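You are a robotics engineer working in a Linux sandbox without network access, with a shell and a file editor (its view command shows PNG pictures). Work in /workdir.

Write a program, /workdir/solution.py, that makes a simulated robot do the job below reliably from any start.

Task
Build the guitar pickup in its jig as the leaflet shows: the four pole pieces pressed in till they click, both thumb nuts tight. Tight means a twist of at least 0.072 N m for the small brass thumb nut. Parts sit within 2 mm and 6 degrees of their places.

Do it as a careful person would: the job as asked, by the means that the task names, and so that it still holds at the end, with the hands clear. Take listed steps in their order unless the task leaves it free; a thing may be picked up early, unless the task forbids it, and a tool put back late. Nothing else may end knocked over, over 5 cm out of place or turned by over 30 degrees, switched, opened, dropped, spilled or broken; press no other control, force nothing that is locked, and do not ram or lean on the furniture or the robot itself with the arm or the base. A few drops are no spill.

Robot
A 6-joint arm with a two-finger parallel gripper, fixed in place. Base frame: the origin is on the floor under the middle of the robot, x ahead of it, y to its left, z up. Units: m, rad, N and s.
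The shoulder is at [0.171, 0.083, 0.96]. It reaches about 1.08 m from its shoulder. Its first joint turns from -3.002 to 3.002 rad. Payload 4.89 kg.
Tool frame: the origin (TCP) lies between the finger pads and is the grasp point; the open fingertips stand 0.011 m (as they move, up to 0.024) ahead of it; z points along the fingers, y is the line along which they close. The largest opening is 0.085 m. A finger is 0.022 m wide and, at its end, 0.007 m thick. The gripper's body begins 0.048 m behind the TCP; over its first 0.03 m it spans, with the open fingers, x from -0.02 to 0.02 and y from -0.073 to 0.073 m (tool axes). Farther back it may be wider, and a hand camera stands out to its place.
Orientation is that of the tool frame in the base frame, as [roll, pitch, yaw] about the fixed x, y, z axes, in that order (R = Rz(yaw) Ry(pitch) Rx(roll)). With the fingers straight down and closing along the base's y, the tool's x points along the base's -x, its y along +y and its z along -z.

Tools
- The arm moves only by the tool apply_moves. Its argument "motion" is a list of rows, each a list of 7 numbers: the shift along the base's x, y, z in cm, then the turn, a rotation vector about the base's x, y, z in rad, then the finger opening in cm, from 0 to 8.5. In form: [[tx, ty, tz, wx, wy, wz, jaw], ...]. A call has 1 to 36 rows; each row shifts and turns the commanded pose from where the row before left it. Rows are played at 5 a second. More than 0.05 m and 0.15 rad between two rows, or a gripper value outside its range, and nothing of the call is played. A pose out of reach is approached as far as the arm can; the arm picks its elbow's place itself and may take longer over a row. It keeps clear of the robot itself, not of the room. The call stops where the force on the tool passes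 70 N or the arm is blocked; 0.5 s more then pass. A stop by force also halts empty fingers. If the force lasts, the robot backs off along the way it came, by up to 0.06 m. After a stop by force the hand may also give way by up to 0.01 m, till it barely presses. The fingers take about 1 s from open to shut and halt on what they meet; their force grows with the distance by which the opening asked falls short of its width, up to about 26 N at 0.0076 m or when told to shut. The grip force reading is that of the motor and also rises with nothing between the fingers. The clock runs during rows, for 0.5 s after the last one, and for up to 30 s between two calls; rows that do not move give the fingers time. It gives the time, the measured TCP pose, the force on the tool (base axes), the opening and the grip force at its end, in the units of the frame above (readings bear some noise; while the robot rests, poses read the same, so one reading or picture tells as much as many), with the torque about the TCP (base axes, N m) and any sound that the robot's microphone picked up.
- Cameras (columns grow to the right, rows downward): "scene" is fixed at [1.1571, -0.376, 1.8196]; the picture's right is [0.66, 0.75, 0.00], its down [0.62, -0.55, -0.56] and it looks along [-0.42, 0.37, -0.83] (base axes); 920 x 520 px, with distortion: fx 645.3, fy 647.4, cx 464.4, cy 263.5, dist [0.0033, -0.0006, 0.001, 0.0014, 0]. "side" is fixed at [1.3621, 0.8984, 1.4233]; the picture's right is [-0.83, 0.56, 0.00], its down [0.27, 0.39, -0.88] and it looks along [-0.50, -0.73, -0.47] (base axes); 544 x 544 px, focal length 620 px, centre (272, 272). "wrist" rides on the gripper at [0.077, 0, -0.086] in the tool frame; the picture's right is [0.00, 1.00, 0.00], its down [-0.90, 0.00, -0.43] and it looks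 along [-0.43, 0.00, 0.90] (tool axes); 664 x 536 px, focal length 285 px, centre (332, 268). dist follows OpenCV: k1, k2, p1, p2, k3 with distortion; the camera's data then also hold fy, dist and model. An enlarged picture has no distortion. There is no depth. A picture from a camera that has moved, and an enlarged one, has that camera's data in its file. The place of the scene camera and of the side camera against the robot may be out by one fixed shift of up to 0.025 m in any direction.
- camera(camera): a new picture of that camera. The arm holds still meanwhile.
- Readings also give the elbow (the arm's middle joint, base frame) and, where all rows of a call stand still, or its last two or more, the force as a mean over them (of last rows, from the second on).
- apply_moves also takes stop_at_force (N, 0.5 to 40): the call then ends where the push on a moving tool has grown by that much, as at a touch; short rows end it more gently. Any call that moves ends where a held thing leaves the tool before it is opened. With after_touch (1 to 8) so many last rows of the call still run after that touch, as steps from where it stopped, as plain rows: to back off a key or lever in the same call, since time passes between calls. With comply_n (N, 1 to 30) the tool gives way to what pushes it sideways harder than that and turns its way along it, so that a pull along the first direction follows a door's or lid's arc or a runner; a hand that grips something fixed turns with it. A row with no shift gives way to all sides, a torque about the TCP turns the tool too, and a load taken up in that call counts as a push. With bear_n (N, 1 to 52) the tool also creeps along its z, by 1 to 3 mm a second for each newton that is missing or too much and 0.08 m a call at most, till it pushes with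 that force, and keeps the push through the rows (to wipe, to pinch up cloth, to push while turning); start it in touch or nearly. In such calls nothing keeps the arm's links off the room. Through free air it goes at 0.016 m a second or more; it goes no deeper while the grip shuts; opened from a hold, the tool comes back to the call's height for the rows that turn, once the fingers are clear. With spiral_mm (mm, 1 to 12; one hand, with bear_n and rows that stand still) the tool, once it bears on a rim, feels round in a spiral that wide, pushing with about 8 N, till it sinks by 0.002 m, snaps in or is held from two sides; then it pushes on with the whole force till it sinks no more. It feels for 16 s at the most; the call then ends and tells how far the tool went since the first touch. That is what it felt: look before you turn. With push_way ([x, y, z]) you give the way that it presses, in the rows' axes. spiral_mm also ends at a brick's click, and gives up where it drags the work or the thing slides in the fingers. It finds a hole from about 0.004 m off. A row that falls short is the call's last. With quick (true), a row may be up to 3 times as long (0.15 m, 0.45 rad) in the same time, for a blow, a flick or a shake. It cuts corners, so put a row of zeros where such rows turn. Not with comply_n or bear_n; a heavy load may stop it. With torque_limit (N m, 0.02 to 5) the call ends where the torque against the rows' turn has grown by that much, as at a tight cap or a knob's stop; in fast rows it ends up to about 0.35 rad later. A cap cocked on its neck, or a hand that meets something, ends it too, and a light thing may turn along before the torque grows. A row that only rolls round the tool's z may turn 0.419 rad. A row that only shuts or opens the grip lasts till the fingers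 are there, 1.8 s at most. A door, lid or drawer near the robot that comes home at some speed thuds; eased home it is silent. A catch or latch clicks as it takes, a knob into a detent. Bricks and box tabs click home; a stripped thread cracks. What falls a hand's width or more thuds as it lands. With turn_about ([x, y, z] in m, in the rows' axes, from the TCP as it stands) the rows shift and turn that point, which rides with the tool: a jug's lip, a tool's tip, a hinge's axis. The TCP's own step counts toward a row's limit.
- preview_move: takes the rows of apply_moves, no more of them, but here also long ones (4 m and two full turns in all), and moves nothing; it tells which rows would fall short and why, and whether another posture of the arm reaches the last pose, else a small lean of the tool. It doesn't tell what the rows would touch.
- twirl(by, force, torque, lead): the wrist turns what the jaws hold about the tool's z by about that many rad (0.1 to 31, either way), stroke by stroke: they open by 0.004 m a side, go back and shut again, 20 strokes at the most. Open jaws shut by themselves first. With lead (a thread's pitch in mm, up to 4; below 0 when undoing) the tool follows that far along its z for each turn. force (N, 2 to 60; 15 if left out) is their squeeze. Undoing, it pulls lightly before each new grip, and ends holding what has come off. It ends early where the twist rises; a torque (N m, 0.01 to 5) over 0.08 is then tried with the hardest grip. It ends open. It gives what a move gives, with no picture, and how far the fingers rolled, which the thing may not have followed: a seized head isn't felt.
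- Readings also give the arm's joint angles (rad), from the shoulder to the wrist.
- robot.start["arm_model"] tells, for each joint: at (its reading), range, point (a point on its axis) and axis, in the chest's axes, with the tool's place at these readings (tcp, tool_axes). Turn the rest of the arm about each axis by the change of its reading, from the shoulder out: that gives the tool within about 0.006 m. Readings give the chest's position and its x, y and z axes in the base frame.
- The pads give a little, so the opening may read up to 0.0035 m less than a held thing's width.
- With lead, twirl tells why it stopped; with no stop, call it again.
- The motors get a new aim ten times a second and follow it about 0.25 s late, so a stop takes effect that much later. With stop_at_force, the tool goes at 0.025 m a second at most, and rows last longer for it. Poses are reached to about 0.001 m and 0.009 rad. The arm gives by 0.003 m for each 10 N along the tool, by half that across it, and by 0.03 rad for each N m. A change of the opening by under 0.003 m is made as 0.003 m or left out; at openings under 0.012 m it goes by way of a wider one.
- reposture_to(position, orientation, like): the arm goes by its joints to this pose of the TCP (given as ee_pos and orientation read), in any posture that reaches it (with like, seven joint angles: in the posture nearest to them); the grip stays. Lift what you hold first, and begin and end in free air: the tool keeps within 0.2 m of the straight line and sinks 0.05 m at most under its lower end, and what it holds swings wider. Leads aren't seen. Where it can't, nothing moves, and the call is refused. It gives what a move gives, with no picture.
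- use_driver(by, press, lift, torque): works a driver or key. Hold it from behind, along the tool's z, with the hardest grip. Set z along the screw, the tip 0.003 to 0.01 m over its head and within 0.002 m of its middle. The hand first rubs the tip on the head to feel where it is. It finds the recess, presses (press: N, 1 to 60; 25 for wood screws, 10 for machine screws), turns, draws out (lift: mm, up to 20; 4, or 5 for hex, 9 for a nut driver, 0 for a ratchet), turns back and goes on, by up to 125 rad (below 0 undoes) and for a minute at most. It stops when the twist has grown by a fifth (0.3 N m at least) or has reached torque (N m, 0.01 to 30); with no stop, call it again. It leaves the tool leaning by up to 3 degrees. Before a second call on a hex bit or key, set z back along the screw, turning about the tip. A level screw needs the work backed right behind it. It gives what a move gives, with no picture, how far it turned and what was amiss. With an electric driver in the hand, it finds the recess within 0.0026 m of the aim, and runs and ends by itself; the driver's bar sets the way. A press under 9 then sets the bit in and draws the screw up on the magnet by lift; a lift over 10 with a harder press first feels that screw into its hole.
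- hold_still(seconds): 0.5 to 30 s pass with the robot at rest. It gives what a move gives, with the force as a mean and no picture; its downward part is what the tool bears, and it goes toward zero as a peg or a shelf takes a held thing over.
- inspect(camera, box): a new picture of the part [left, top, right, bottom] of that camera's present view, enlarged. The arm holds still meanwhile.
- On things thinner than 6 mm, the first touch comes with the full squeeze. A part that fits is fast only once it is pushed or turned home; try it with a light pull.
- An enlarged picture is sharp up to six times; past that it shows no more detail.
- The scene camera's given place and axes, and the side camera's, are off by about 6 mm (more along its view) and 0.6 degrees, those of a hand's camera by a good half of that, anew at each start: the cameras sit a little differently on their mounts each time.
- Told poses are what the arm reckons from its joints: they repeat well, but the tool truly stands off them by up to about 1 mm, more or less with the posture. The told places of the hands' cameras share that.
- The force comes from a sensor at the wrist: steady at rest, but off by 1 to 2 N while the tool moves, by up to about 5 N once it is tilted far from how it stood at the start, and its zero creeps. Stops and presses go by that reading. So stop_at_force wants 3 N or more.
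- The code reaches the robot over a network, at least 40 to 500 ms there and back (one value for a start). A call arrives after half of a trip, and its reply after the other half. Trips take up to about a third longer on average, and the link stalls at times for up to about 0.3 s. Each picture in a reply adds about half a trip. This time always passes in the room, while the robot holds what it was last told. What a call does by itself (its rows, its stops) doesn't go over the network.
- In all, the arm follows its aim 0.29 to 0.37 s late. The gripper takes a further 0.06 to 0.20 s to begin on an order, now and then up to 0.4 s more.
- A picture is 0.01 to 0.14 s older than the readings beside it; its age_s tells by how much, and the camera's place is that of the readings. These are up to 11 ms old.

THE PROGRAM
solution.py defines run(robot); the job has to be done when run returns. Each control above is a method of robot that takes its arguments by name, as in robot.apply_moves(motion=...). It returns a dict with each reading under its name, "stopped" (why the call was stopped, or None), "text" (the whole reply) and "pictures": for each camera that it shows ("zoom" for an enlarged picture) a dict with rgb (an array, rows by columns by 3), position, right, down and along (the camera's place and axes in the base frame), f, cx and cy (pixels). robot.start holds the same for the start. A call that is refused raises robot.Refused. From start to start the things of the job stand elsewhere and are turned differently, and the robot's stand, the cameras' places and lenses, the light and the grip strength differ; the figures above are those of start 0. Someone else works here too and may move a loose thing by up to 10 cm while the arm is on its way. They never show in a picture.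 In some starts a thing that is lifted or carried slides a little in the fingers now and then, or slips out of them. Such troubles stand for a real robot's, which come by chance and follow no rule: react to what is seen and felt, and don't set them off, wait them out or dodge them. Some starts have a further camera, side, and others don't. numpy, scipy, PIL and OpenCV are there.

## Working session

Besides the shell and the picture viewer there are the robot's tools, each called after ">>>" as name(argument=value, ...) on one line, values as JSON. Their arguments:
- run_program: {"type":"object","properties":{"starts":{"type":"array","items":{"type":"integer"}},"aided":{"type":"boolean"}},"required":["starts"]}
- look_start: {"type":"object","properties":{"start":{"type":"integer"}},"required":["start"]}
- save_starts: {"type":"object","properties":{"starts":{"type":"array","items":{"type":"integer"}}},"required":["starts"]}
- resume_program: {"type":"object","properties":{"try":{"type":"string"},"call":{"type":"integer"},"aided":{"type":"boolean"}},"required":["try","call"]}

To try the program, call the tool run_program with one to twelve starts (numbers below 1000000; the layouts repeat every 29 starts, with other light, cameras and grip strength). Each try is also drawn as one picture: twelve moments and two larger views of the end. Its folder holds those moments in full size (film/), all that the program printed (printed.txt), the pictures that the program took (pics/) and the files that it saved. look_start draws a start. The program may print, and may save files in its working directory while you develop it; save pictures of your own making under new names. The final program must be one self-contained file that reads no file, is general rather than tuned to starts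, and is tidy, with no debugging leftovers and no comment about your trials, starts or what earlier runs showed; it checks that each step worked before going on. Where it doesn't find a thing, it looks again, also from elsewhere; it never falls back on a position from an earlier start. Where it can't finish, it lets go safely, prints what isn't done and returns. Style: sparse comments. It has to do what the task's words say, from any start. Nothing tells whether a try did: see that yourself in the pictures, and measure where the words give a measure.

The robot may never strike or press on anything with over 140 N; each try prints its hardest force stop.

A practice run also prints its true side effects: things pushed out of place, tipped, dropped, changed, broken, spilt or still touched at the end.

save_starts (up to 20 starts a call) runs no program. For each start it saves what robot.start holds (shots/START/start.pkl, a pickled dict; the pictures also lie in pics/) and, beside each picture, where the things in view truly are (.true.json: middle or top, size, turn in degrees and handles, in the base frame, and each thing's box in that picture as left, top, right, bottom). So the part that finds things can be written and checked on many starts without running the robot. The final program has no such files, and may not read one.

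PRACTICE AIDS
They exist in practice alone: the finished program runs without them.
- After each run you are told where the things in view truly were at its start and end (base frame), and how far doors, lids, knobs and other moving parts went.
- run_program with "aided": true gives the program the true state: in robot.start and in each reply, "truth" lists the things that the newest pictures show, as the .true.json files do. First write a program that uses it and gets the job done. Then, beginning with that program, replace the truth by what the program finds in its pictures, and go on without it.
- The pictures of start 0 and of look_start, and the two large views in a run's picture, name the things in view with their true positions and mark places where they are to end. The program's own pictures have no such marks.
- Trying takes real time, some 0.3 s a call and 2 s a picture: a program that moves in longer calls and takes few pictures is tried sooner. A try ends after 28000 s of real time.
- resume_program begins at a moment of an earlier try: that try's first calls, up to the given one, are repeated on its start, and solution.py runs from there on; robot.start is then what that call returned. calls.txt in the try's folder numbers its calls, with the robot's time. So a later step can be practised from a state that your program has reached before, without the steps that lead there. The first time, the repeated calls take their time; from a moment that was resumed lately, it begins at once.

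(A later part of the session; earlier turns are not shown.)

```bash
cd /workdir && cat src/d_arm.py src/e_calib.py src/f_find.py
```

```text
# ---------------------------------------------------------------- the arm

class Trouble(Exception):
    """A step did not work out, and may be tried again."""


class GiveUp(Exception):
    """The job can't be finished."""


class Arm:
    """Keeps track of the pose that the robot was told, since its moves are relative to that."""
    OPEN = 85.

    def __init__(self, robot):
        self.robot, self.mount, self.jaw, self.sounds = robot, MOUNT, self.OPEN, []
        self.shoulder = 1000 * np.add(robot.start['chest position'], robot.start['arm_model']['point'][0])
        self.read(robot.start)
        self.resync()

    def spare_reach(self, T):
        wrist = T[:3, 3] - 242 * T[:3, 2] - self.shoulder
        azimuth = math.atan2(wrist[1], wrist[0]) - math.asin(min(127 / norm(wrist[:2]), 1))
        across = np.array([-math.sin(azimuth), math.cos(azimuth), 0])
        return 817 - norm(wrist - 127 * across - 100 * unit(np.cross(T[:3, 2], across)))

    def within_reach(self, T, spare=5., about=None):
        """The pose, leant outward as far as it takes to reach it."""
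        axis = unit(np.cross(T[:3, 3] - self.shoulder, UP))
        for lean in np.arange(0, .7, .01):
            leant = turned(T, lean * axis, about)
            if self.spare_reach(leant) > spare:
                return leant
        raise Trouble('out of reach')

    def read(self, reply):
        self.reply = reply
        self.tool = pose(np.array(reply['ee_pos']) * 1000, Rotation.from_euler('xyz', reply['orientation']).as_rotvec())
        self.gap = reply['finger_gap'] * 1000
        self.force = np.array(reply['force'], float)
        self.sounds += [line for line in reply.get('text', '').splitlines() if line.startswith('heard')]

    def resync(self):
        joints = self.reply['joint angles']
        self.aim, self.yaw, self.landings = self.tool, joints[0] - joints[-1], 0

    def rows(self, target, step=45.):
        (yaw0, lean0), (yaw1, lean1) = yaw_and_lean(self.aim), yaw_and_lean(target)
        yaw0, self.yaw = self.yaw + wrap(yaw0 - self.yaw), yaw1
        start, way = self.aim[:3, 3], target[:3, 3] - self.aim[:3, 3]
        count = max(1, math.ceil(norm(way) / step), math.ceil((abs(yaw1 - yaw0) + norm(lean1 - lean0)) / .14))
        rows = []
        for share in np.arange(1, count + 1) / count:
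            T = hand_pose(start + way * share, yaw0 + (yaw1 - yaw0) * share, lean0 + (lean1 - lean0) * share)
            change, self.aim = difference(T, self.aim), T
            rows.append([*(change[:3] / 10), *change[3:], self.jaw / 10])
        return rows

    def still(self, count=1):
        return [[0., 0., 0., 0., 0., 0., self.jaw / 10]] * count

    def play(self, rows, **options):
        """Plays the rows; tells whether they ran to their end."""
        for k in range(0, len(rows), 36):
            self.read(self.robot.apply_moves(motion=[[float(v) for v in row] for row in rows[k:k + 36]], **options))
            if self.reply['stopped'] or 'out of reach' in self.reply['text']:
                self.resync()
                return False
        return True

    def go(self, *targets, jaw=None, step=45.):
        """Moves through free air."""
        self.jaw = self.jaw if jaw is None else float(jaw)
        if not self.play([row for target in targets for row in self.rows(target, step)]):
            raise Trouble('the arm did not get through')
        self.landings += 1
        slip = difference(self.tool, self.aim) / min(self.landings + .5, 6)
        self.aim = turned(shifted(self.aim, slip[:3]), slip[3:])

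    def settle(self, target, points, within):
        """The arm lands a little off; it lands anew until the points, given in the tool frame, stand right sideways."""
        self.go(target, step=6)
        for k in range(9):
            miss = carry(target, points) - carry(self.tool, points)
            if np.linalg.norm(miss[:, :2], axis=1).max() < within * (1 + k / 10):
                break
            aside = turned(shifted(target, (3 * math.cos(2.4 * k), 3 * math.sin(2.4 * k), 2)), (0, 0, .02 * (-1) ** k))
            self.go(aside, aside, target)

    def feel(self, target, force=4., step=2.):
        """Moves slowly; tells whether the hand met something on the way."""
        way, before = unit(target[:3, 3] - self.aim[:3, 3]), self.force
        if not self.play(self.rows(target, step), stop_at_force=force):
            return True
        pressing = (before - self.force) @ way > 1.8
        if pressing and force < 6:
            self.play(self.rows(shifted(self.aim, way * (difference(self.tool, self.aim)[:3] @ way))))
        return pressing

    def set_jaw(self, jaw):
        self.jaw = float(min(jaw, self.OPEN))
        self.play(self.still())

    def heard(self, sound):
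        return any(sound in line for line in self.sounds)

    def twirl(self, by, torque, lead):
        """Turns what stands between the jaws; tells whether it came up against the torque."""
        self.read(self.robot.twirl(by=by, force=15, torque=torque, lead=lead))
        self.resync()
        self.jaw = self.gap
        return 'torque asked' in (self.reply['stopped'] or '')

    def look(self, point, width):
        """An enlarged picture that is about so wide at the point."""
        q = carry(inv(self.tool @ self.mount), point)
        lens = self.robot.start['pictures']['wrist']
        size = np.array(lens['rgb'].shape[1::-1])
        half = size / 2 * np.clip(width * lens['f'] / q[2] / size[0], 1 / 6, 1)
        middle = np.clip(lens['f'] * q[:2] / q[2] + (lens['cx'], lens['cy']), half, size - half)
        box = [round(float(v)) for v in np.r_[middle - half, middle + half]]
        picture = self.robot.inspect(camera='wrist', box=box)['pictures']['zoom']
        axes = Rotation.from_matrix(np.array([picture[k] for k in ('right', 'down', 'along')]).T)
        told = pose(np.array(picture['position']) * 1000, axes.as_rotvec()) @ inv(MOUNT)
        apart = difference(self.tool, told)
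        return View(picture, turned(shifted(told, apart[:3] / 2), apart[3:] * .3), self.gap, self.mount)


# ---------------------------------------------------------------- where the camera really sits

def landmarks(views):
    """Pairs of sight lines, in camera axes, to marks that two of the views share."""
    finder, found, pairs = cv2.SIFT_create(1500, contrastThreshold=.012), [], []
    for view in views:
        grey = cv2.GaussianBlur(cv2.cvtColor(view.rgb, cv2.COLOR_RGB2GRAY), (0, 0), .7)
        marks, looks = finder.detectAndCompute(grey, view.free)
        if len(marks) > 10:
            pixels = np.array([mark.pt for mark in marks]) - .25
            found.append((view, unit(np.c_[(pixels - view.centre) / view.f, np.ones(len(pixels))]), looks))
    for (a, rays_a, looks_a), (b, rays_b, looks_b) in itertools.combinations(found, 2):
        same = [m for m, rival in cv2.BFMatcher().knnMatch(looks_a, looks_b, k=2) if m.distance < .75 * rival.distance]
        if norm(a.eye - b.eye) > 40:
            pairs.append((a, rays_a[[m.queryIdx for m in same]], b, rays_b[[m.trainIdx for m in same]]))
    return pairs


def triangulate(pairs, mount):
    """The marks' places, and by how much (in mm at 250 mm) their sight lines pass each other."""
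    points, misses = [], []
    for a, rays_a, b, rays_b in pairs:
        A, B = a.tool @ mount, b.tool @ mount
        rays_a, rays_b, baseline = rays_a @ A[:3, :3].T, rays_b @ B[:3, :3].T, B[:3, 3] - A[:3, 3]
        normal = np.cross(rays_a, rays_b)
        depth = (np.cross(baseline, rays_b) * normal).sum(1) / (np.square(normal).sum(1) + 1e-12)
        points.append(A[:3, 3] + rays_a * depth[:, None])
        misses.append(unit(normal) @ baseline / np.maximum(abs(depth), 100) * 250)
    return np.vstack(points), np.concatenate(misses)


def commonest_height(points, within):
    z = np.sort(points[:, 2])
    level = z[(np.searchsorted(z, z + within) - np.searchsorted(z, z - within)).argmax()]
    return float(np.median(z[abs(z - level) < within]))


def calibrate(pairs):
    """The mount that makes the sight lines meet. Its shift along the tool stays unknown."""
    def mount_of(x):
        return turned(shifted(MOUNT, (x[0], x[1], 0)), x[2:] / 1000)

    def misfit(x, scale):
        misses = triangulate(pairs, mount_of(x))[1]
        return np.r_[misses / np.hypot(misses, 2 * scale), x / (4, 4, 12, 12, 12)]

    x = np.zeros(5)
    for scale in (3, 1, .4, .2):
        x = least_squares(misfit, x, args=(scale,)).x
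    return mount_of(x)


# ---------------------------------------------------------------- finding things

@functools.cache
def template(kind, roll):
    """How a lying thing shows from about above: edge points by height with their normals' angles, and points on and around it."""
    shape, T = SHAPES[kind], resting(kind, roll)
    edges = []
    for azimuth in np.arange(6) * math.pi / 3:
        way = np.array([.3 * math.cos(azimuth), .3 * math.sin(azimuth), 1])
        points, tangents = shape.contour(carry(inv(T), 900 * way))
        tangents = tangents @ T[:3, :3].T
        tangents -= np.outer(tangents[:, 2], way)
        edges.append(np.c_[carry(T, points), np.arctan2(tangents[:, 0], -tangents[:, 1])])
    edges = np.vstack(edges)
    band = (edges[:, 2].max() - edges[:, 2]) // 4.5
    rims = [edges[band == k] for k in np.unique(band) if np.mean(band == k) > .08]
    grid = np.mgrid[-90:90, -90:90, :1].reshape(3, -1).T
    apart = cKDTree(carry(T, shape.cloud)[:, :2]).query(grid[:, :2], distance_upper_bound=5)[0]
    return rims, carry(T, shape.body), grid[abs(apart - 4) < .6]


class Plan:
    """The views, laid over each other as seen from straight above, without the edges of the known solids."""

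    def __init__(self, views, bench, lo, hi, cell=1.5, known=()):
        self.views, self.bench, self.cell = views, bench, cell
        self.grid = np.stack(np.meshgrid(*(np.arange(lo[k], hi[k], cell) for k in (0, 1))), -1)
        self.smooth = [cv2.GaussianBlur(view.rgb, (0, 0), .5 * cell * view.f / (view.eye[2] - bench)) for view in views]
        self.unexplained = [view.beside_edges(known) for view in views]
        self.layers = {}

    def layer(self, height):
        """Edges and colours of a plane over the bench, with each view's share in them."""
        height = round(height / 2) * 2
        if height not in self.layers:
            points = np.dstack([self.grid, np.full(self.grid.shape[:2], self.bench + height)])
            seen = np.array([ndimage.binary_erosion(view.sees(points), iterations=2) for view in self.views])
            shares = (seen / np.maximum(seen.sum(0), 1.3)).astype(np.float32)
            edges, tones = 0, []
            for view, smooth, unexplained, share in zip(self.views, self.smooth, self.unexplained, shares):
                pixels = view.project(points)
                field = edge_field(view.sample(smooth, pixels), .8) * view.sample(unexplained, pixels)[..., None]
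                edges = edges + field * (share / (np.linalg.norm(field, axis=-1) + .15 ** 2))[..., None]
                tones.append(view.sample(view.tones, pixels))
            self.layers[height] = edges, np.array(tones), shares
        return self.layers[height]

    def stencil(self, points, weights, yaw, half):
        image = np.zeros((2 * half + 1,) * 2, np.float32)
        cells = np.round(carry(pose(turn=(0, 0, yaw)), points[:, :3])[:, :2] / self.cell).astype(int) + half
        np.add.at(image, (cells[:, 1], cells[:, 0]), weights)
        return cv2.GaussianBlur(image, (0, 0), .7)

    def cells(self, points):
        cells = np.round((np.asarray(points)[..., :2] - self.grid[0, 0]) / self.cell).astype(int)
        return cells[..., 1].clip(0, len(self.grid) - 1), cells[..., 0].clip(0, self.grid.shape[1] - 1)

    def distance_from(self, points):
        empty = np.ones(self.grid.shape[:2], bool)
        empty[self.cells(points)] = False
        return ndimage.distance_transform_edt(empty) * self.cell

    def bare(self):
        """Where nothing but the bench's wood shows."""
        edges, tones, shares = self.layer(0)
        wood = ((abs(tones - (0, 0, -.1)) < (.13, .22, .5)).all(-1) * shares).sum(0)
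        busy = cv2.GaussianBlur(np.linalg.norm(edges, axis=-1), (0, 0), 6)
        return (cv2.GaussianBlur(wood, (0, 0), 5) > .55) & (busy < .22)

    def scores(self, kind, roll, floor, taken):
        """How well a thing fits at each place by its edges and its colour, beside the points that are taken; and at which yaw."""
        shape, (rims, body, around) = SHAPES[kind], template(kind, roll)
        count, half = sum(map(len, rims)), int((shape.radius + 6) / self.cell) + 2
        clear = (self.distance_from(taken) > (1.6 if kind == 'pole' else 3)).astype(np.float32)
        _, tones, shares = self.layer(floor + body[:, 2].mean())
        colour = (likeness(tones, kind) * shares).sum(0) * (1 if kind in PLATES else .4 * clear)
        fields = [[field * clear for field in cv2.split(self.layer(floor + rim[:, 2].mean())[0])] for rim in rims]
        halves = 1 if roll == 0 or kind in REVERSIBLE else 2
        steps = 1 if kind in ROUND and roll != QUARTER else max(int(shape.radius * 1.2 / self.cell), 8) * halves
        scores, yaws = np.full(colour.shape, -1.), np.zeros(colour.shape)
        for yaw in np.linspace(0, halves * math.pi, steps, endpoint=False):
            patch = self.stencil(body, 1 / len(body), yaw, half) - self.stencil(around, .7 / len(around), yaw, half)
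            score = cv2.filter2D(colour, -1, patch)
            for rim, pair in zip(rims, fields):
                for field, part in zip(pair, (np.cos, np.sin)):
                    score += cv2.filter2D(field, -1, self.stencil(rim, part(2 * (rim[:, 3] + yaw)) / count, yaw, half))
            if kind not in PLATES:
                score /= np.maximum(cv2.filter2D(clear, -1, self.stencil(np.vstack(rims), 1 / count, yaw, half)), .5) ** .7
            yaws[score > scores] = yaw
            scores = np.maximum(scores, score)
        return scores, yaws

    def peaks(self, scores, count, apart):
        scores = scores.copy()
        for _ in range(count):
            cell = np.unravel_index(scores.argmax(), scores.shape)
            yield cell
            scores[np.linalg.norm(self.grid - self.grid[cell], axis=-1) < max(10, apart)] = -9

    def guess(self, kind, roll, floor, cell, yaw):
        return pose((*self.grid[cell], self.bench + floor), (0, 0, yaw)) @ resting(kind, roll)


def views_of(shape, T, views):
    """The views that show most of a shape, the steepest first."""
    points = carry(T, shape.body)
    shares = [view.sees(points).mean() for view in views]
    rank = [share + unit(view.eye - T[:3, 3])[2] for view, share in zip(views, shares)]
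    return [views[k] for k in np.argsort(rank)[::-1] if shares[k] > .4][:4]


def colour_score(kind, T, views, others):
    points, scores = carry(T, SHAPES[kind].body), [0]
    for view in views:
        shows = in_sight(points, view, others)
        alike = likeness(view.sample(view.tones, view.project(points))[0], kind)
        scores.append(alike[shows].sum() / max(shows.sum(), len(points) / 2))
    return max(scores)


def levelled(kind, T, floor):
    """The pose in which a thing rests on a level floor, nearest to T."""
    middle = carry(T, SHAPES[kind].middle)
    return pose((*middle[:2], floor), (0, 0, yaw_of(T))) @ resting(kind, nearest_lie(kind, T))


def fit_leaning(kind, T, views, bench):
    """Tries the ways in which a thing may lean on something, about where it shows at T."""
    shape, eye = SHAPES[kind], views[0].eye
    pivot = shape.body.mean(0)
    middle, tries = carry(T, pivot), []
    pitches = (0,) if kind in ROUND and nearest_lie(kind, T) == QUARTER else (0, .2, -.2, .42, -.42)
    for roll, pitch in itertools.product((0, .2, -.2, .45, -.45, .7, -.7), pitches):
        R = (pose(turn=(0, 0, yaw_of(T))) @ pose(turn=(0, pitch, 0)) @ pose(turn=(nearest_lie(kind, T) + roll, 0, 0))
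             @ pose(-pivot))
        z = max(bench - lowest(shape, R), middle[2] + 2)
        at = eye + (middle - eye) * (z - eye[2]) / (middle[2] - eye[2])
        spans = COARSE[2:] if kind in ROUND else (6,) + COARSE[:-1]
        tries.append(fit(shape, shifted(R, at), views[:1], spans, FREE * (1, 1, .3, .3, .3, 1)))
    tries.sort(key=lambda match: -match.score)
    return best(fit(shape, match.pose, views, COARSE[2 * (kind in ROUND):] + FINE) for match in tries[:5])


def footing(shape, T, bench, others):
    """How far a thing floats over the bench and the others, and what share of it lies inside them."""
    cloud, body = carry(T, shape.cloud), carry(T, shape.body)
    gap, inside = cloud[:, 2].min() - bench, body[:, 2] < bench - 1
    for other, at in others:
        points = carry(inv(at), cloud)
        gap = min(gap, (points[:, 2] - other.top[other.index(points)]).min())
        inside |= other.inside(carry(inv(at), body))
    return gap, inside.mean()


def match_near(kind, guess, views, bench, others):
    """The best pose of a thing near a guess; its score falls where it floats or cuts into something."""
    shape = SHAPES[kind]
    views = views_of(shape, guess, views)
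    others = [(s, T) for s, T in others if norm(T[:3, 3] - guess[:3, 3]) < s.radius + shape.radius + 40]
    if not views:
        return Found(guess, 0, 0)
    spans = COARSE[2 * (kind == 'pole'):] + FINE
    matches = [fit(shape, levelled(kind, guess, bench), views, spans, LEVEL, others)]
    raised = lowest(shape, guess) > bench + 2 or abs(tilt_of(guess) - nearest_lie(kind, guess)) > .05
    may_lean = kind not in FIXTURES and (kind in PLATES or raised or matches[0].score < .6)
    if may_lean and colour_score(kind, guess, views, ()) > .15:
        match = best([fit_leaning(kind, guess, views, bench), fit(shape, guess, views, spans)])
        T = tidied(kind, match.pose)
        level = levelled(kind, T, 0)
        if norm(rotvec(T @ inv(level))) < (.15 if kind in ROUND else .05):
            floor = carry(T, shape.middle)[2] - carry(level, shape.middle)[2]
            if floor < bench + 1.5:
                match = fit(shape, shifted(level, bench * UP), views, spans, LEVEL, others)
            elif kind in ROUND:
                match = fit(shape, shifted(level, floor * UP), views, FINE, LEVEL + (0, 0, 5, 0, 0, 0), others)
        if lowest(shape, match.pose) < bench + 48:
            matches.append(match)
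    found = []
    for match in matches:
        gap, inside = footing(shape, match.pose, bench, others) if kind not in FIXTURES else (0, 0)
        doubt = .1 * (gap > 2.5 and kind not in PLATES) + max(inside - .1, 0)
        found.append(Found(tidied(kind, match.pose), match.score - doubt, colour_score(kind, match.pose, views, others)))
    return best(found)


Found = collections.namedtuple('Found', 'pose score colour')


def convincing(kind, found):
    alike = found.score > (.4 if kind in FIXTURES else .45) and found.score + found.colour > (.85 if kind == 'jig' else 1.05)
    return alike or found.score > .66 and found.colour > .05
```

```bash
cd /workdir && cat src/g_scene.py src/h_grasp.py src/i_look.py
```

```text
# ---------------------------------------------------------------- what is on the bench

class Thing:
    def __init__(self, kind, at):
        self.kind, self.shape, self.pose = kind, SHAPES[kind], at
        self.loose = kind not in FIXTURES

    @property
    def cloud(self):
        return carry(self.pose, self.shape.cloud)

    @property
    def middle(self):
        return carry(self.pose, self.shape.middle)

    def lies_under(self, other):
        """Whether the other thing reaches over this one."""
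        mine, its = carry(self.pose, self.shape.body), other.cloud
        apart, nearest = cKDTree(mine[:, :2]).query(its[:, :2])
        over = apart < 1.5
        return over.sum() > 2 and np.median(its[over, 2] - mine[nearest[over], 2]) > 1


class Scene:
    COUNTS = {'jig': 1, 'rack': 1, 'base': 1, 'fibre': 1, 'ring': 1, 'cover': 1, 'coil': 1, 'nut': 2, 'rest': 3, 'pole': 4}

    def __init__(self):
        self.things, self.bench, self.plan, self.bare, self.first_views = [], None, None, None, []
        self.clutter = self.bumps = self.first_points = np.empty((0, 3))

    def all(self, kind):
        return [thing for thing in self.things if thing.kind == kind]

    def missing(self, kind):
        return self.COUNTS[kind] - len(self.all(kind))

    def solids(self, *without):
        return [(thing.shape, thing.pose) for thing in self.things if thing not in without]

    def points(self, *without):
        return np.vstack([thing.cloud for thing in self.things if thing not in without] + [np.empty((0, 3))])

    def obstacles(self, near, *without):
        points = np.vstack([self.points(*without), self.bumps])
        return points[np.linalg.norm(points[:, :2] - near[:2], axis=1) < 140]

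    def known(self, kind, T):
        middle = carry(T, SHAPES[kind].middle)
        return any(norm(thing.middle - middle) < thing.shape.radius / 2 for thing in self.all(kind))

    def search(self, plan, kinds):
        """Adds the missing things of these kinds where they stand the right way up."""
        for kind in filter(self.missing, kinds):
            floor, spare = (6, 1) if kind in PLATES else (0, 3)
            scores, yaws = plan.scores(kind, 0, floor, np.vstack([self.points(), self.clutter]))
            matches = [match_near(kind, plan.guess(kind, 0, floor, cell, yaws[cell]), plan.views, self.bench, self.solids())
                       for cell in plan.peaks(scores, self.missing(kind) + spare, SHAPES[kind].radius / 3)]
            for found in sorted(matches, key=lambda found: -found.score):
                if convincing(kind, found) and self.missing(kind) and not self.known(kind, found.pose):
                    self.things.append(Thing(kind, found.pose))

    def seek(self, kind, views, lo, hi, *without):
        """Where a part may lie, any way up and on top of anything; the likeliest first."""
        small, solids, points = kind in ROUND, self.solids(*without), self.points(*without)
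        plan = Plan(views, self.bench, lo, hi, .75 if small else 1.5, solids)
        earlier = Plan(self.first_views, self.bench, lo, hi, plan.cell) if kind == 'pole' else None
        heights = points[:, 2] - self.bench
        top = heights[((points[:, :2] > lo) & (points[:, :2] < hi)).all(1)].max(initial=0)
        floors = [floor for floor in ((0, 8, 12, 18, 24, 30, 35) if small else (0, 9, 20, 33)) if floor < top + 2]
        ranked = []
        for roll in LIES[kind]:
            maps = []
            for floor in floors:
                taken = np.vstack([points[heights > floor + 3], self.clutter])
                scores, yaws = plan.scores(kind, roll, floor, taken)
                stale = np.zeros_like(scores)
                if earlier:
                    stale = earlier.scores(kind, roll, floor, np.vstack([taken, self.first_points]))[0].clip(0)
                    stale = ndimage.maximum_filter(stale, 3)
                borne = not floor or plan.distance_from(points[heights > floor - 4]) < SHAPES[kind].radius
                maps.append((scores - .7 * stale - .2 * (1 - borne), yaws, stale))
            scores, yaws, stale = np.array(maps).swapaxes(0, 1)
            for cell in plan.peaks(scores.max(0), 3, SHAPES[kind].radius / 3):
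                for level in np.argsort(-scores[:, cell[0], cell[1]])[:2]:
                    guess = plan.guess(kind, roll, floors[level], cell, yaws[level][cell])
                    found = match_near(kind, guess, views, self.bench, solids)
                    found = found._replace(score=found.score - max(stale[level][cell] - .3, 0))
                    ranked.append((found.score + (found.colour + scores[level][cell]) / 2, found))
        distinct = []
        for _, found in sorted(ranked, key=lambda entry: -entry[0]):
            if all(norm(carry(found.pose, SHAPES[kind].middle) - carry(other.pose, SHAPES[kind].middle)) > 8 for other in distinct):
                distinct.append(found)
        return distinct

    def note_clutter(self, marks, cell=6.):
        """Roofs over whatever else stands up from the bench, a little wider than its marks show it."""
        marks = marks[(abs(marks[:, 2] - self.bench - 160) < 130) & (abs(marks[:, :2]) < 1400).all(1)]
        marks = marks[cKDTree(self.points()[:, :2]).query(marks[:, :2])[0] > 20]
        marks = np.unique(np.round(marks / cell), axis=0) * cell
        marks = marks[cKDTree(marks).query_ball_point(marks, 25, return_length=True) >= 4]
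        if len(marks):
            corner = marks[:, :2].min(0) - 15 * cell
            cells = np.round((marks[:, :2] - corner) / cell).astype(int)
            roof = np.zeros(cells.max(0) + 16)
            np.maximum.at(roof, tuple(cells.T), marks[:, 2])
            roof = ndimage.grey_closing(roof, 13)
            distance, nearest = ndimage.distance_transform_edt(roof == 0, cell, return_indices=True)
            covered = distance <= 20
            places, heights = np.argwhere(covered) * cell + corner, roof[tuple(nearest)][covered] + 8 - self.bench
            self.clutter = np.vstack([np.c_[places, self.bench + heights * share] for share in (1, .67, .33)])

    def note_bare(self, plan):
        """The bench is also bare under the loose parts that lie flat on it."""
        flat = [thing.cloud for thing in self.things if thing.loose and tilt_of(thing.pose) < .05
                and thing.pose[2, 3] < self.bench + 1.5]
        self.plan, self.bare = plan, plan.bare() | (plan.distance_from(np.vstack(flat + [np.zeros(3)])) < 18)

    def raise_by(self, rise):
        self.bench += rise
        self.clutter = self.clutter + rise * UP
        for thing in self.things:
            thing.pose = shifted(thing.pose, rise * UP)

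    def free_spots(self, half_length, room, near, *without):
        """Places and yaws where a thing can lie on the bare bench with room around it, the best first."""
        plan = self.plan
        space = np.minimum(plan.distance_from(np.vstack([self.points(*without), self.bumps])),
                           ndimage.distance_transform_edt(np.pad(self.bare, 1))[1:-1, 1:-1] * plan.cell + 10)
        places = plan.grid[::7, ::7].reshape(-1, 2)
        aloof = cKDTree(np.vstack([self.clutter, np.zeros(3)])[:, :2]).query(places)[0]
        spots = []
        for yaw in np.arange(4) * math.pi / 4:
            along = np.outer(np.linspace(-half_length, half_length, 7), (math.cos(yaw), math.sin(yaw)))
            least = space[plan.cells(places[:, None] + along)].min(1)
            cost = (np.linalg.norm(places - near[:2], axis=1) + 8 * np.maximum(room + 10 - least, 0)
                    + 30 * np.maximum(room - least, 0) + 3 * np.maximum(140 - aloof, 0))
            spots += [(c, *place, yaw) for c, place in zip(cost[least > room - 8], places[least > room - 8])]
        return (pose((x, y, self.bench), (0, 0, yaw)) for _, x, y, yaw in sorted(spots))


# ---------------------------------------------------------------- choosing a grip

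Grip = collections.namedtuple('Grip', 'cost tool shut wide bite on_bench direct')


def in_fingers(part, tool):
    """The part's pose in the tool frame once the pads have centred it and, if it stands nearly so, squared it."""
    held = inv(tool) @ part.pose
    if part.kind in ROUND:
        held = held @ pose(turn=(0, 0, -yaw_of(inv(DOWN) @ held)))
    axis = held[:3, np.abs(held[1, :2]).argmax()]
    hold = HOLDS[part.kind][0]
    centre = carry(held, (0, 0, (hold.foot + hold.top) / 2))
    square = turn_between(axis, np.array([0, np.sign(axis[1]), 0]))
    if norm(square) < .13:
        centre = centre - held[:3, 0] * centre[0] * held[0, 0]
        held = turned(held, square, centre)
    return shifted(held, (0, -centre[1], 0))


def placings(held, seat):
    """The two hand poses that put a held part in its place, the handier first."""
    return sorted((seat @ pose(turn=(0, 0, turn)) @ inv(held) for turn in (0, math.pi)),
                  key=lambda T: abs(yaw_and_lean(T)[0] - .3))


def can_place(arm, kind, held, seat, points):
    """The hand pose that puts a held part in its place, if there is room for the hand."""
    width = HOLDS[kind][0].width
    if abs(held[1, 1]) < .995:
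        return None
    for tool in placings(held, seat):
        reached = arm.spare_reach(shifted(tool, UP * (SEATS[kind].rim + 5))) > 3
        slack = 0 if kind in ROUND else SEATS[kind].slack - 1
        if reached and tool[2, 2] < -.93 and headroom(tool, points, width, width + 6, .2) > -slack - .2:
            return tool
    return None


def hand_attitudes(part):
    """Ways to hold the hand over a part, from square to it to upright: hold, its frame, the hand's turn and a cost."""
    for hold, flip in itertools.product(HOLDS[part.kind], (0, math.pi)):
        frame = part.pose @ pose(turn=(0, 0, hold.turn + flip))
        roll, pitch = math.atan2(frame[2, 1], frame[2, 2]), math.asin(frame[2, 0])
        rolls = {round(roll * share / .02) * .02 for share in (0, .25, .5, .75, 1)}
        pitches = {round(pitch * share / .04) * .04 for share in (0, .5, 1)}
        for r, p in itertools.product(rolls, pitches):
            lengthwise = hold.turn and part.kind not in ROUND
            yield hold, frame, frame @ pose(turn=(-r, 0, 0)) @ pose(turn=(0, p, 0)) @ DOWN, .7 * bool(lengthwise)


def grips(arm, scene, part, seat, without=()):
    """All ways to take a part from where it lies. A direct grip also serves to put it in its place."""
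    points = scene.obstacles(part.middle, part, *without)
    at_seat = scene.obstacles(seat[:3, 3], part, *without) if seat is not None else None
    for hold, frame, attitude, extra in hand_attitudes(part):
        thickness = hold.top - max(hold.foot, 0)
        for offset in [0] if hold.half < 10 else np.arange(-(hold.half // 5), hold.half // 5 + 1) * 5:
            centre = carry(frame, (offset, 0, hold.top - thickness / 2))
            tool = shifted(attitude, centre - attitude[:3, 3]) @ pose((0, 0, -tip_reach(hold.width)))
            tool = arm.within_reach(tool, about=centre)
            yaw, lean = yaw_and_lean(tool)
            if abs(yaw) > 2.3 or norm(lean) > .6:
                continue
            local = inv(tool) @ frame
            along = np.arange(max(-hold.half, offset - 10), min(hold.half, offset + 10) + .1)
            brims = [carry(local, np.c_[along, 0 * along + y, 0 * along + hold.top]) for y in (-hold.width / 2, hold.width / 2)]
            askew = math.acos(min(abs(local[1, 1]), 1))
            shut = hold.width * math.cos(askew) + thickness * math.sin(askew)
            wanted = np.vstack(brims)[:, 2].max() + hold.top - hold.foot - tip_reach(shut)
            for play, margin, risk in ((3.5, 2.5, 0), (2.8, 1.2, .5), (1.7, .6, 1.2)):
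                wide = min(shut + 2 * play, Arm.OPEN)
                to_bench = (hand_corners(tool, shut, wide)[:, 2].min() - scene.bench) / -tool[2, 2]
                depth = min(wanted, to_bench - .2, headroom(tool, points, shut, wide, margin) - .5)
                bite = min(np.clip(tip_reach(shut) + depth - brim[:, 2], 0, thickness).sum() for brim in brims)
                bite /= min(21, 2 * hold.half + 1)
                if bite < 1.1:
                    continue
                final = tool @ pose((0, 0, depth))
                direct = seat is not None and can_place(arm, part.kind, in_fingers(part, final), seat, at_seat) is not None
                near_clutter = headroom(final, scene.clutter, shut, wide, 30) < 0
                cost = (extra + risk + 3 * (1 - bite / thickness) + 2 * max(2.2 - bite, 0) + .035 * abs(offset) + 5 * askew
                        + 2 * abs(local[2, 0]) + .25 * abs(yaw) + 1.5 * near_clutter + 2.5 * (not direct))
                yield Grip(cost, final, shut, wide, bite, depth > to_bench - .9, direct)
                if depth > wanted - .3:
                    break


def best_grip(*arguments):
    return min(grips(*arguments), key=lambda grip: grip.cost, default=None)


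# ---------------------------------------------------------------- getting about and looking

class Looker:
    SURVEY = 1195.

    def __init__(self, robot):
        self.arm, self.scene = Arm(robot), Scene()
        self.part = self.held = self.jig = None
        self.stack, self.searches = [], 0

    def overhang(self, T):
        """How far the hand and what it holds reach below the TCP."""
        z = hand_corners(T, min(self.arm.gap, self.arm.jaw), Arm.OPEN)[:, 2].min()
        return T[2, 3] - min(z, lowest(self.part.shape, T @ self.held) if self.part else z)

    def brushes(self, T, margin):
        return headroom(T, self.scene.clutter, self.arm.gap, self.arm.gap, margin) < margin

    def travel(self, target, jaw=None):
        """Goes up, across and down; past clutter it turns over the jig first."""
        arm, scene, start = self.arm, self.scene, self.arm.aim
        points = scene.points(self.part)
        near = cKDTree(np.linspace(start[:2, 3], target[:2, 3], 12)).query(points[:, :2])[0] < 110
        level = max(scene.bench + 46, points[near, 2].max(initial=0) + 10)

        def raised(T, at=None):
            at = T[:3, 3] if at is None else at
            return arm.within_reach(shifted(T, np.r_[at[:2], max(at[2], level + self.overhang(T))] - T[:3, 3]))

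        first, last = raised(start), raised(target)
        way = [last]
        if self.jig and any(self.brushes(between(first, last, share), 15) for share in np.linspace(.1, .9, 9)):
            hub = np.r_[self.jig.pose[:2, 3] - (55, 20), 0]
            way = [raised(T, hub + UP * T[2, 3]) for T in (first, last)] + way
        if norm(first[:3, 3] - start[:3, 3]) > 1:
            arm.go(first, step=20)
        for stop in way:
            arm.go(stop, jaw=jaw, step=30 if self.part else 45)
        if norm(last[:3, 3] - target[:3, 3]) > 1:
            arm.go(target, step=15)

    def close_views(self, point, width, yaw, rise=80.):
        """Two pictures from close by, with the camera along the yaw where there is room."""
        options = []
        for turn, back in itertools.product(wrap(yaw, math.pi / 6) + np.arange(-4, 5) * math.pi / 6, (0, 30, 60)):
            poses = [self.arm.within_reach(hand_pose(point + rise * UP, turn) @ pose((back, side, 0))) for side in (26, -26)]
            cost = (abs(wrap(turn - yaw, math.pi)) + .1 * abs(turn - .3) + back / 100 + 9 * (abs(turn) > 2.3)
                    + sum(3 * norm(yaw_and_lean(T)[1]) + 2 * self.brushes(T, 35) + 9 * self.brushes(T, 20) for T in poses))
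            options.append((cost, poses))
        poses = sorted(min(options, key=lambda option: option[0])[1], key=lambda T: norm(T[:3, 3] - self.arm.aim[:3, 3]))
        self.travel(poses[0], Arm.OPEN)
        if self.arm.gap < Arm.OPEN - 1:
            self.arm.set_jaw(Arm.OPEN)
        first = self.arm.look(point, width)
        self.arm.go(poses[1])
        return [first, self.arm.look(point, width)]

    def high_views(self, stations, width):
        """Pictures from high above; a station is where the hand stands and what it looks at."""
        views = []
        for (x, y), point in stations:
            target = self.arm.within_reach(hand_pose((x, y, self.SURVEY)))
            if self.arm.aim[2, 3] < self.SURVEY - 50:
                self.travel(self.arm.within_reach(shifted(self.arm.aim, UP * (self.SURVEY - self.arm.aim[2, 3]))))
            self.arm.go(target, jaw=Arm.OPEN)
            views.append(self.arm.look(point, width))
        return views

    def tiles(self, shift=(0, 0)):
        x, y, _ = self.jig.pose[:3, 3] + (*shift, 0)
        return self.high_views([((min(x - back, 760), y + side), (x - 35, y + side * .9, self.scene.bench))
                                for back, side in ((110, 190), (190, 60), (100, -70), (180, -200))], 440)

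    def plan_of(self, views):
        middle = self.jig.pose[:2, 3]
        return Plan(views, self.scene.bench, middle + (-250, -370), middle + (190, 330))

    def gauge(self, views):
        """Sets the camera's mount and the bench's height from the marks that the views share; returns these."""
        pairs = landmarks(views)
        self.arm.mount = calibrate(pairs)
        for view in views:
            view.remount(self.arm.mount)
        marks, misses = triangulate(pairs, self.arm.mount)
        marks = marks[abs(misses) < .4]
        self.scene.bench = commonest_height(marks, 1.5)
        return marks

    def find_jig(self):
        scene, views = self.scene, []
        self.arm.go(hand_pose((*self.arm.tool[:2, 3], self.SURVEY)))
        for ahead, width in ((0, 640), (-70, 520), (50, 520)):
            views += self.high_views([((x + ahead, y), (790 + ahead, y, self.SURVEY - 335)) for x, y in
                                      zip(itertools.cycle((690, 730)), np.linspace(-240, 400, 6) + ahead)], width)
            self.gauge(views)
            scene.search(Plan(views[-6:], scene.bench, (580, -330), (1060, 370)), ['jig'])
            if scene.things:
                self.jig = scene.things.pop()
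                return views
        raise Trouble('the jig was not found')

    def survey(self):
        arm, scene = self.arm, self.scene
        views = self.find_jig()
        tiles, close = self.tiles(), []
        middle = self.jig.pose[:3, 3] - (55, 0, 0)
        arm.go(hand_pose((min(middle[0], 740), middle[1], self.SURVEY - 35)))
        for yaw, height in ((0, 150), (-1.5, 130), (1.5, 130)):
            arm.go(arm.within_reach(hand_pose(middle + (20, 0, height), yaw)))
            close.append(arm.look(middle - 10 * np.array([math.cos(yaw), math.sin(yaw), 0]), 330))
        marks = self.gauge(views + tiles + close)
        scene.plan = self.plan_of(tiles)
        scene.search(scene.plan, Scene.COUNTS)
        for kind in ('jig', 'rack'):
            while not scene.all(kind):
                self.search_again(kind)
        self.jig, rack = scene.all('jig')[0], scene.all('rack')[0]
        scene.things += [Thing('pole', rack.pose @ pose((x, 0, POLE_IN_RACK))) for x in RACK_X]
        scene.note_clutter(marks)
        self.touch_bench()

    def touch_bench(self):
        """Pictures can't tell how far along the fingers the camera sits; two like touches of the bench do."""
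        arm, scene = self.arm, self.scene
        touches = []
        for spot in scene.free_spots(0, 22, self.jig.pose[:3, 3] - (55, 0, 0)):
            if len(touches) < 5 and all(norm(spot[:2, 3] - touch[:2]) > 15 for touch in touches):
                tips = hand_pose(spot[:3, 3] + tip_reach(0) * UP, .8)
                self.travel(arm.within_reach(shifted(tips, 55 * UP)), 0)
                arm.set_jaw(0)
                met = arm.feel(shifted(tips, -25 * UP), step=4)
                touches.append(arm.tool[:3, 3] - tips[2, 3] * UP)
                alike = [touch[2] for touch in touches if abs(touch[2] - touches[-1][2]) < 1.2]
                if met and len(alike) > 1:
                    scene.raise_by(np.mean(alike))
                    arm.mount = shifted(arm.mount, -np.mean(alike) * UP)
                    return
        raise Trouble('the bench was not felt')

    def search_again(self, kind, near=None):
        """Looks once more, each time from other places, and takes stock of all loose things anew."""
        scene = self.scene
        self.searches += 1
        if self.searches > 24:
            raise GiveUp(f'the {NAMES[kind]} was not found')
        shift = ((0, 0), (-40, 60), (50, -60), (-50, -110), (40, 110))[self.searches % 5]
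        scene.plan = self.plan_of(self.tiles(shift))
        for thing in [thing for thing in scene.things if thing.loose and thing.kind != 'pole']:
            if views_of(thing.shape, thing.pose, scene.plan.views) and not identify(
                    thing.kind, thing.pose, scene.plan.views, scene.bench, scene.solids(thing)):
                scene.things.remove(thing)
        scene.search(scene.plan, Scene.COUNTS)

    def locate(self, part):
        """Measures a loose part from close by, and forgets it if it isn't there."""
        scene = self.scene
        yaw = math.pi / 2 if part.kind == 'pole' else .3 if part.kind == 'nut' else yaw_of(part.pose)
        views = self.close_views(part.middle, 2.2 * part.shape.radius + 45, yaw, 62 if part.kind == 'pole' else 80)
        if part.kind == 'pole':
            match = fit(part.shape, part.pose, views, FINE, UPRIGHT, scene.solids(part))
            match = match if match.score > .3 else None
        else:
            match = identify(part.kind, part.pose, views, scene.bench, scene.solids(part))
        if match is None:
            scene.things.remove(part)
            raise Trouble(f'the {NAMES[part.kind]} is no longer where it was')
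        part.pose = match.pose
```

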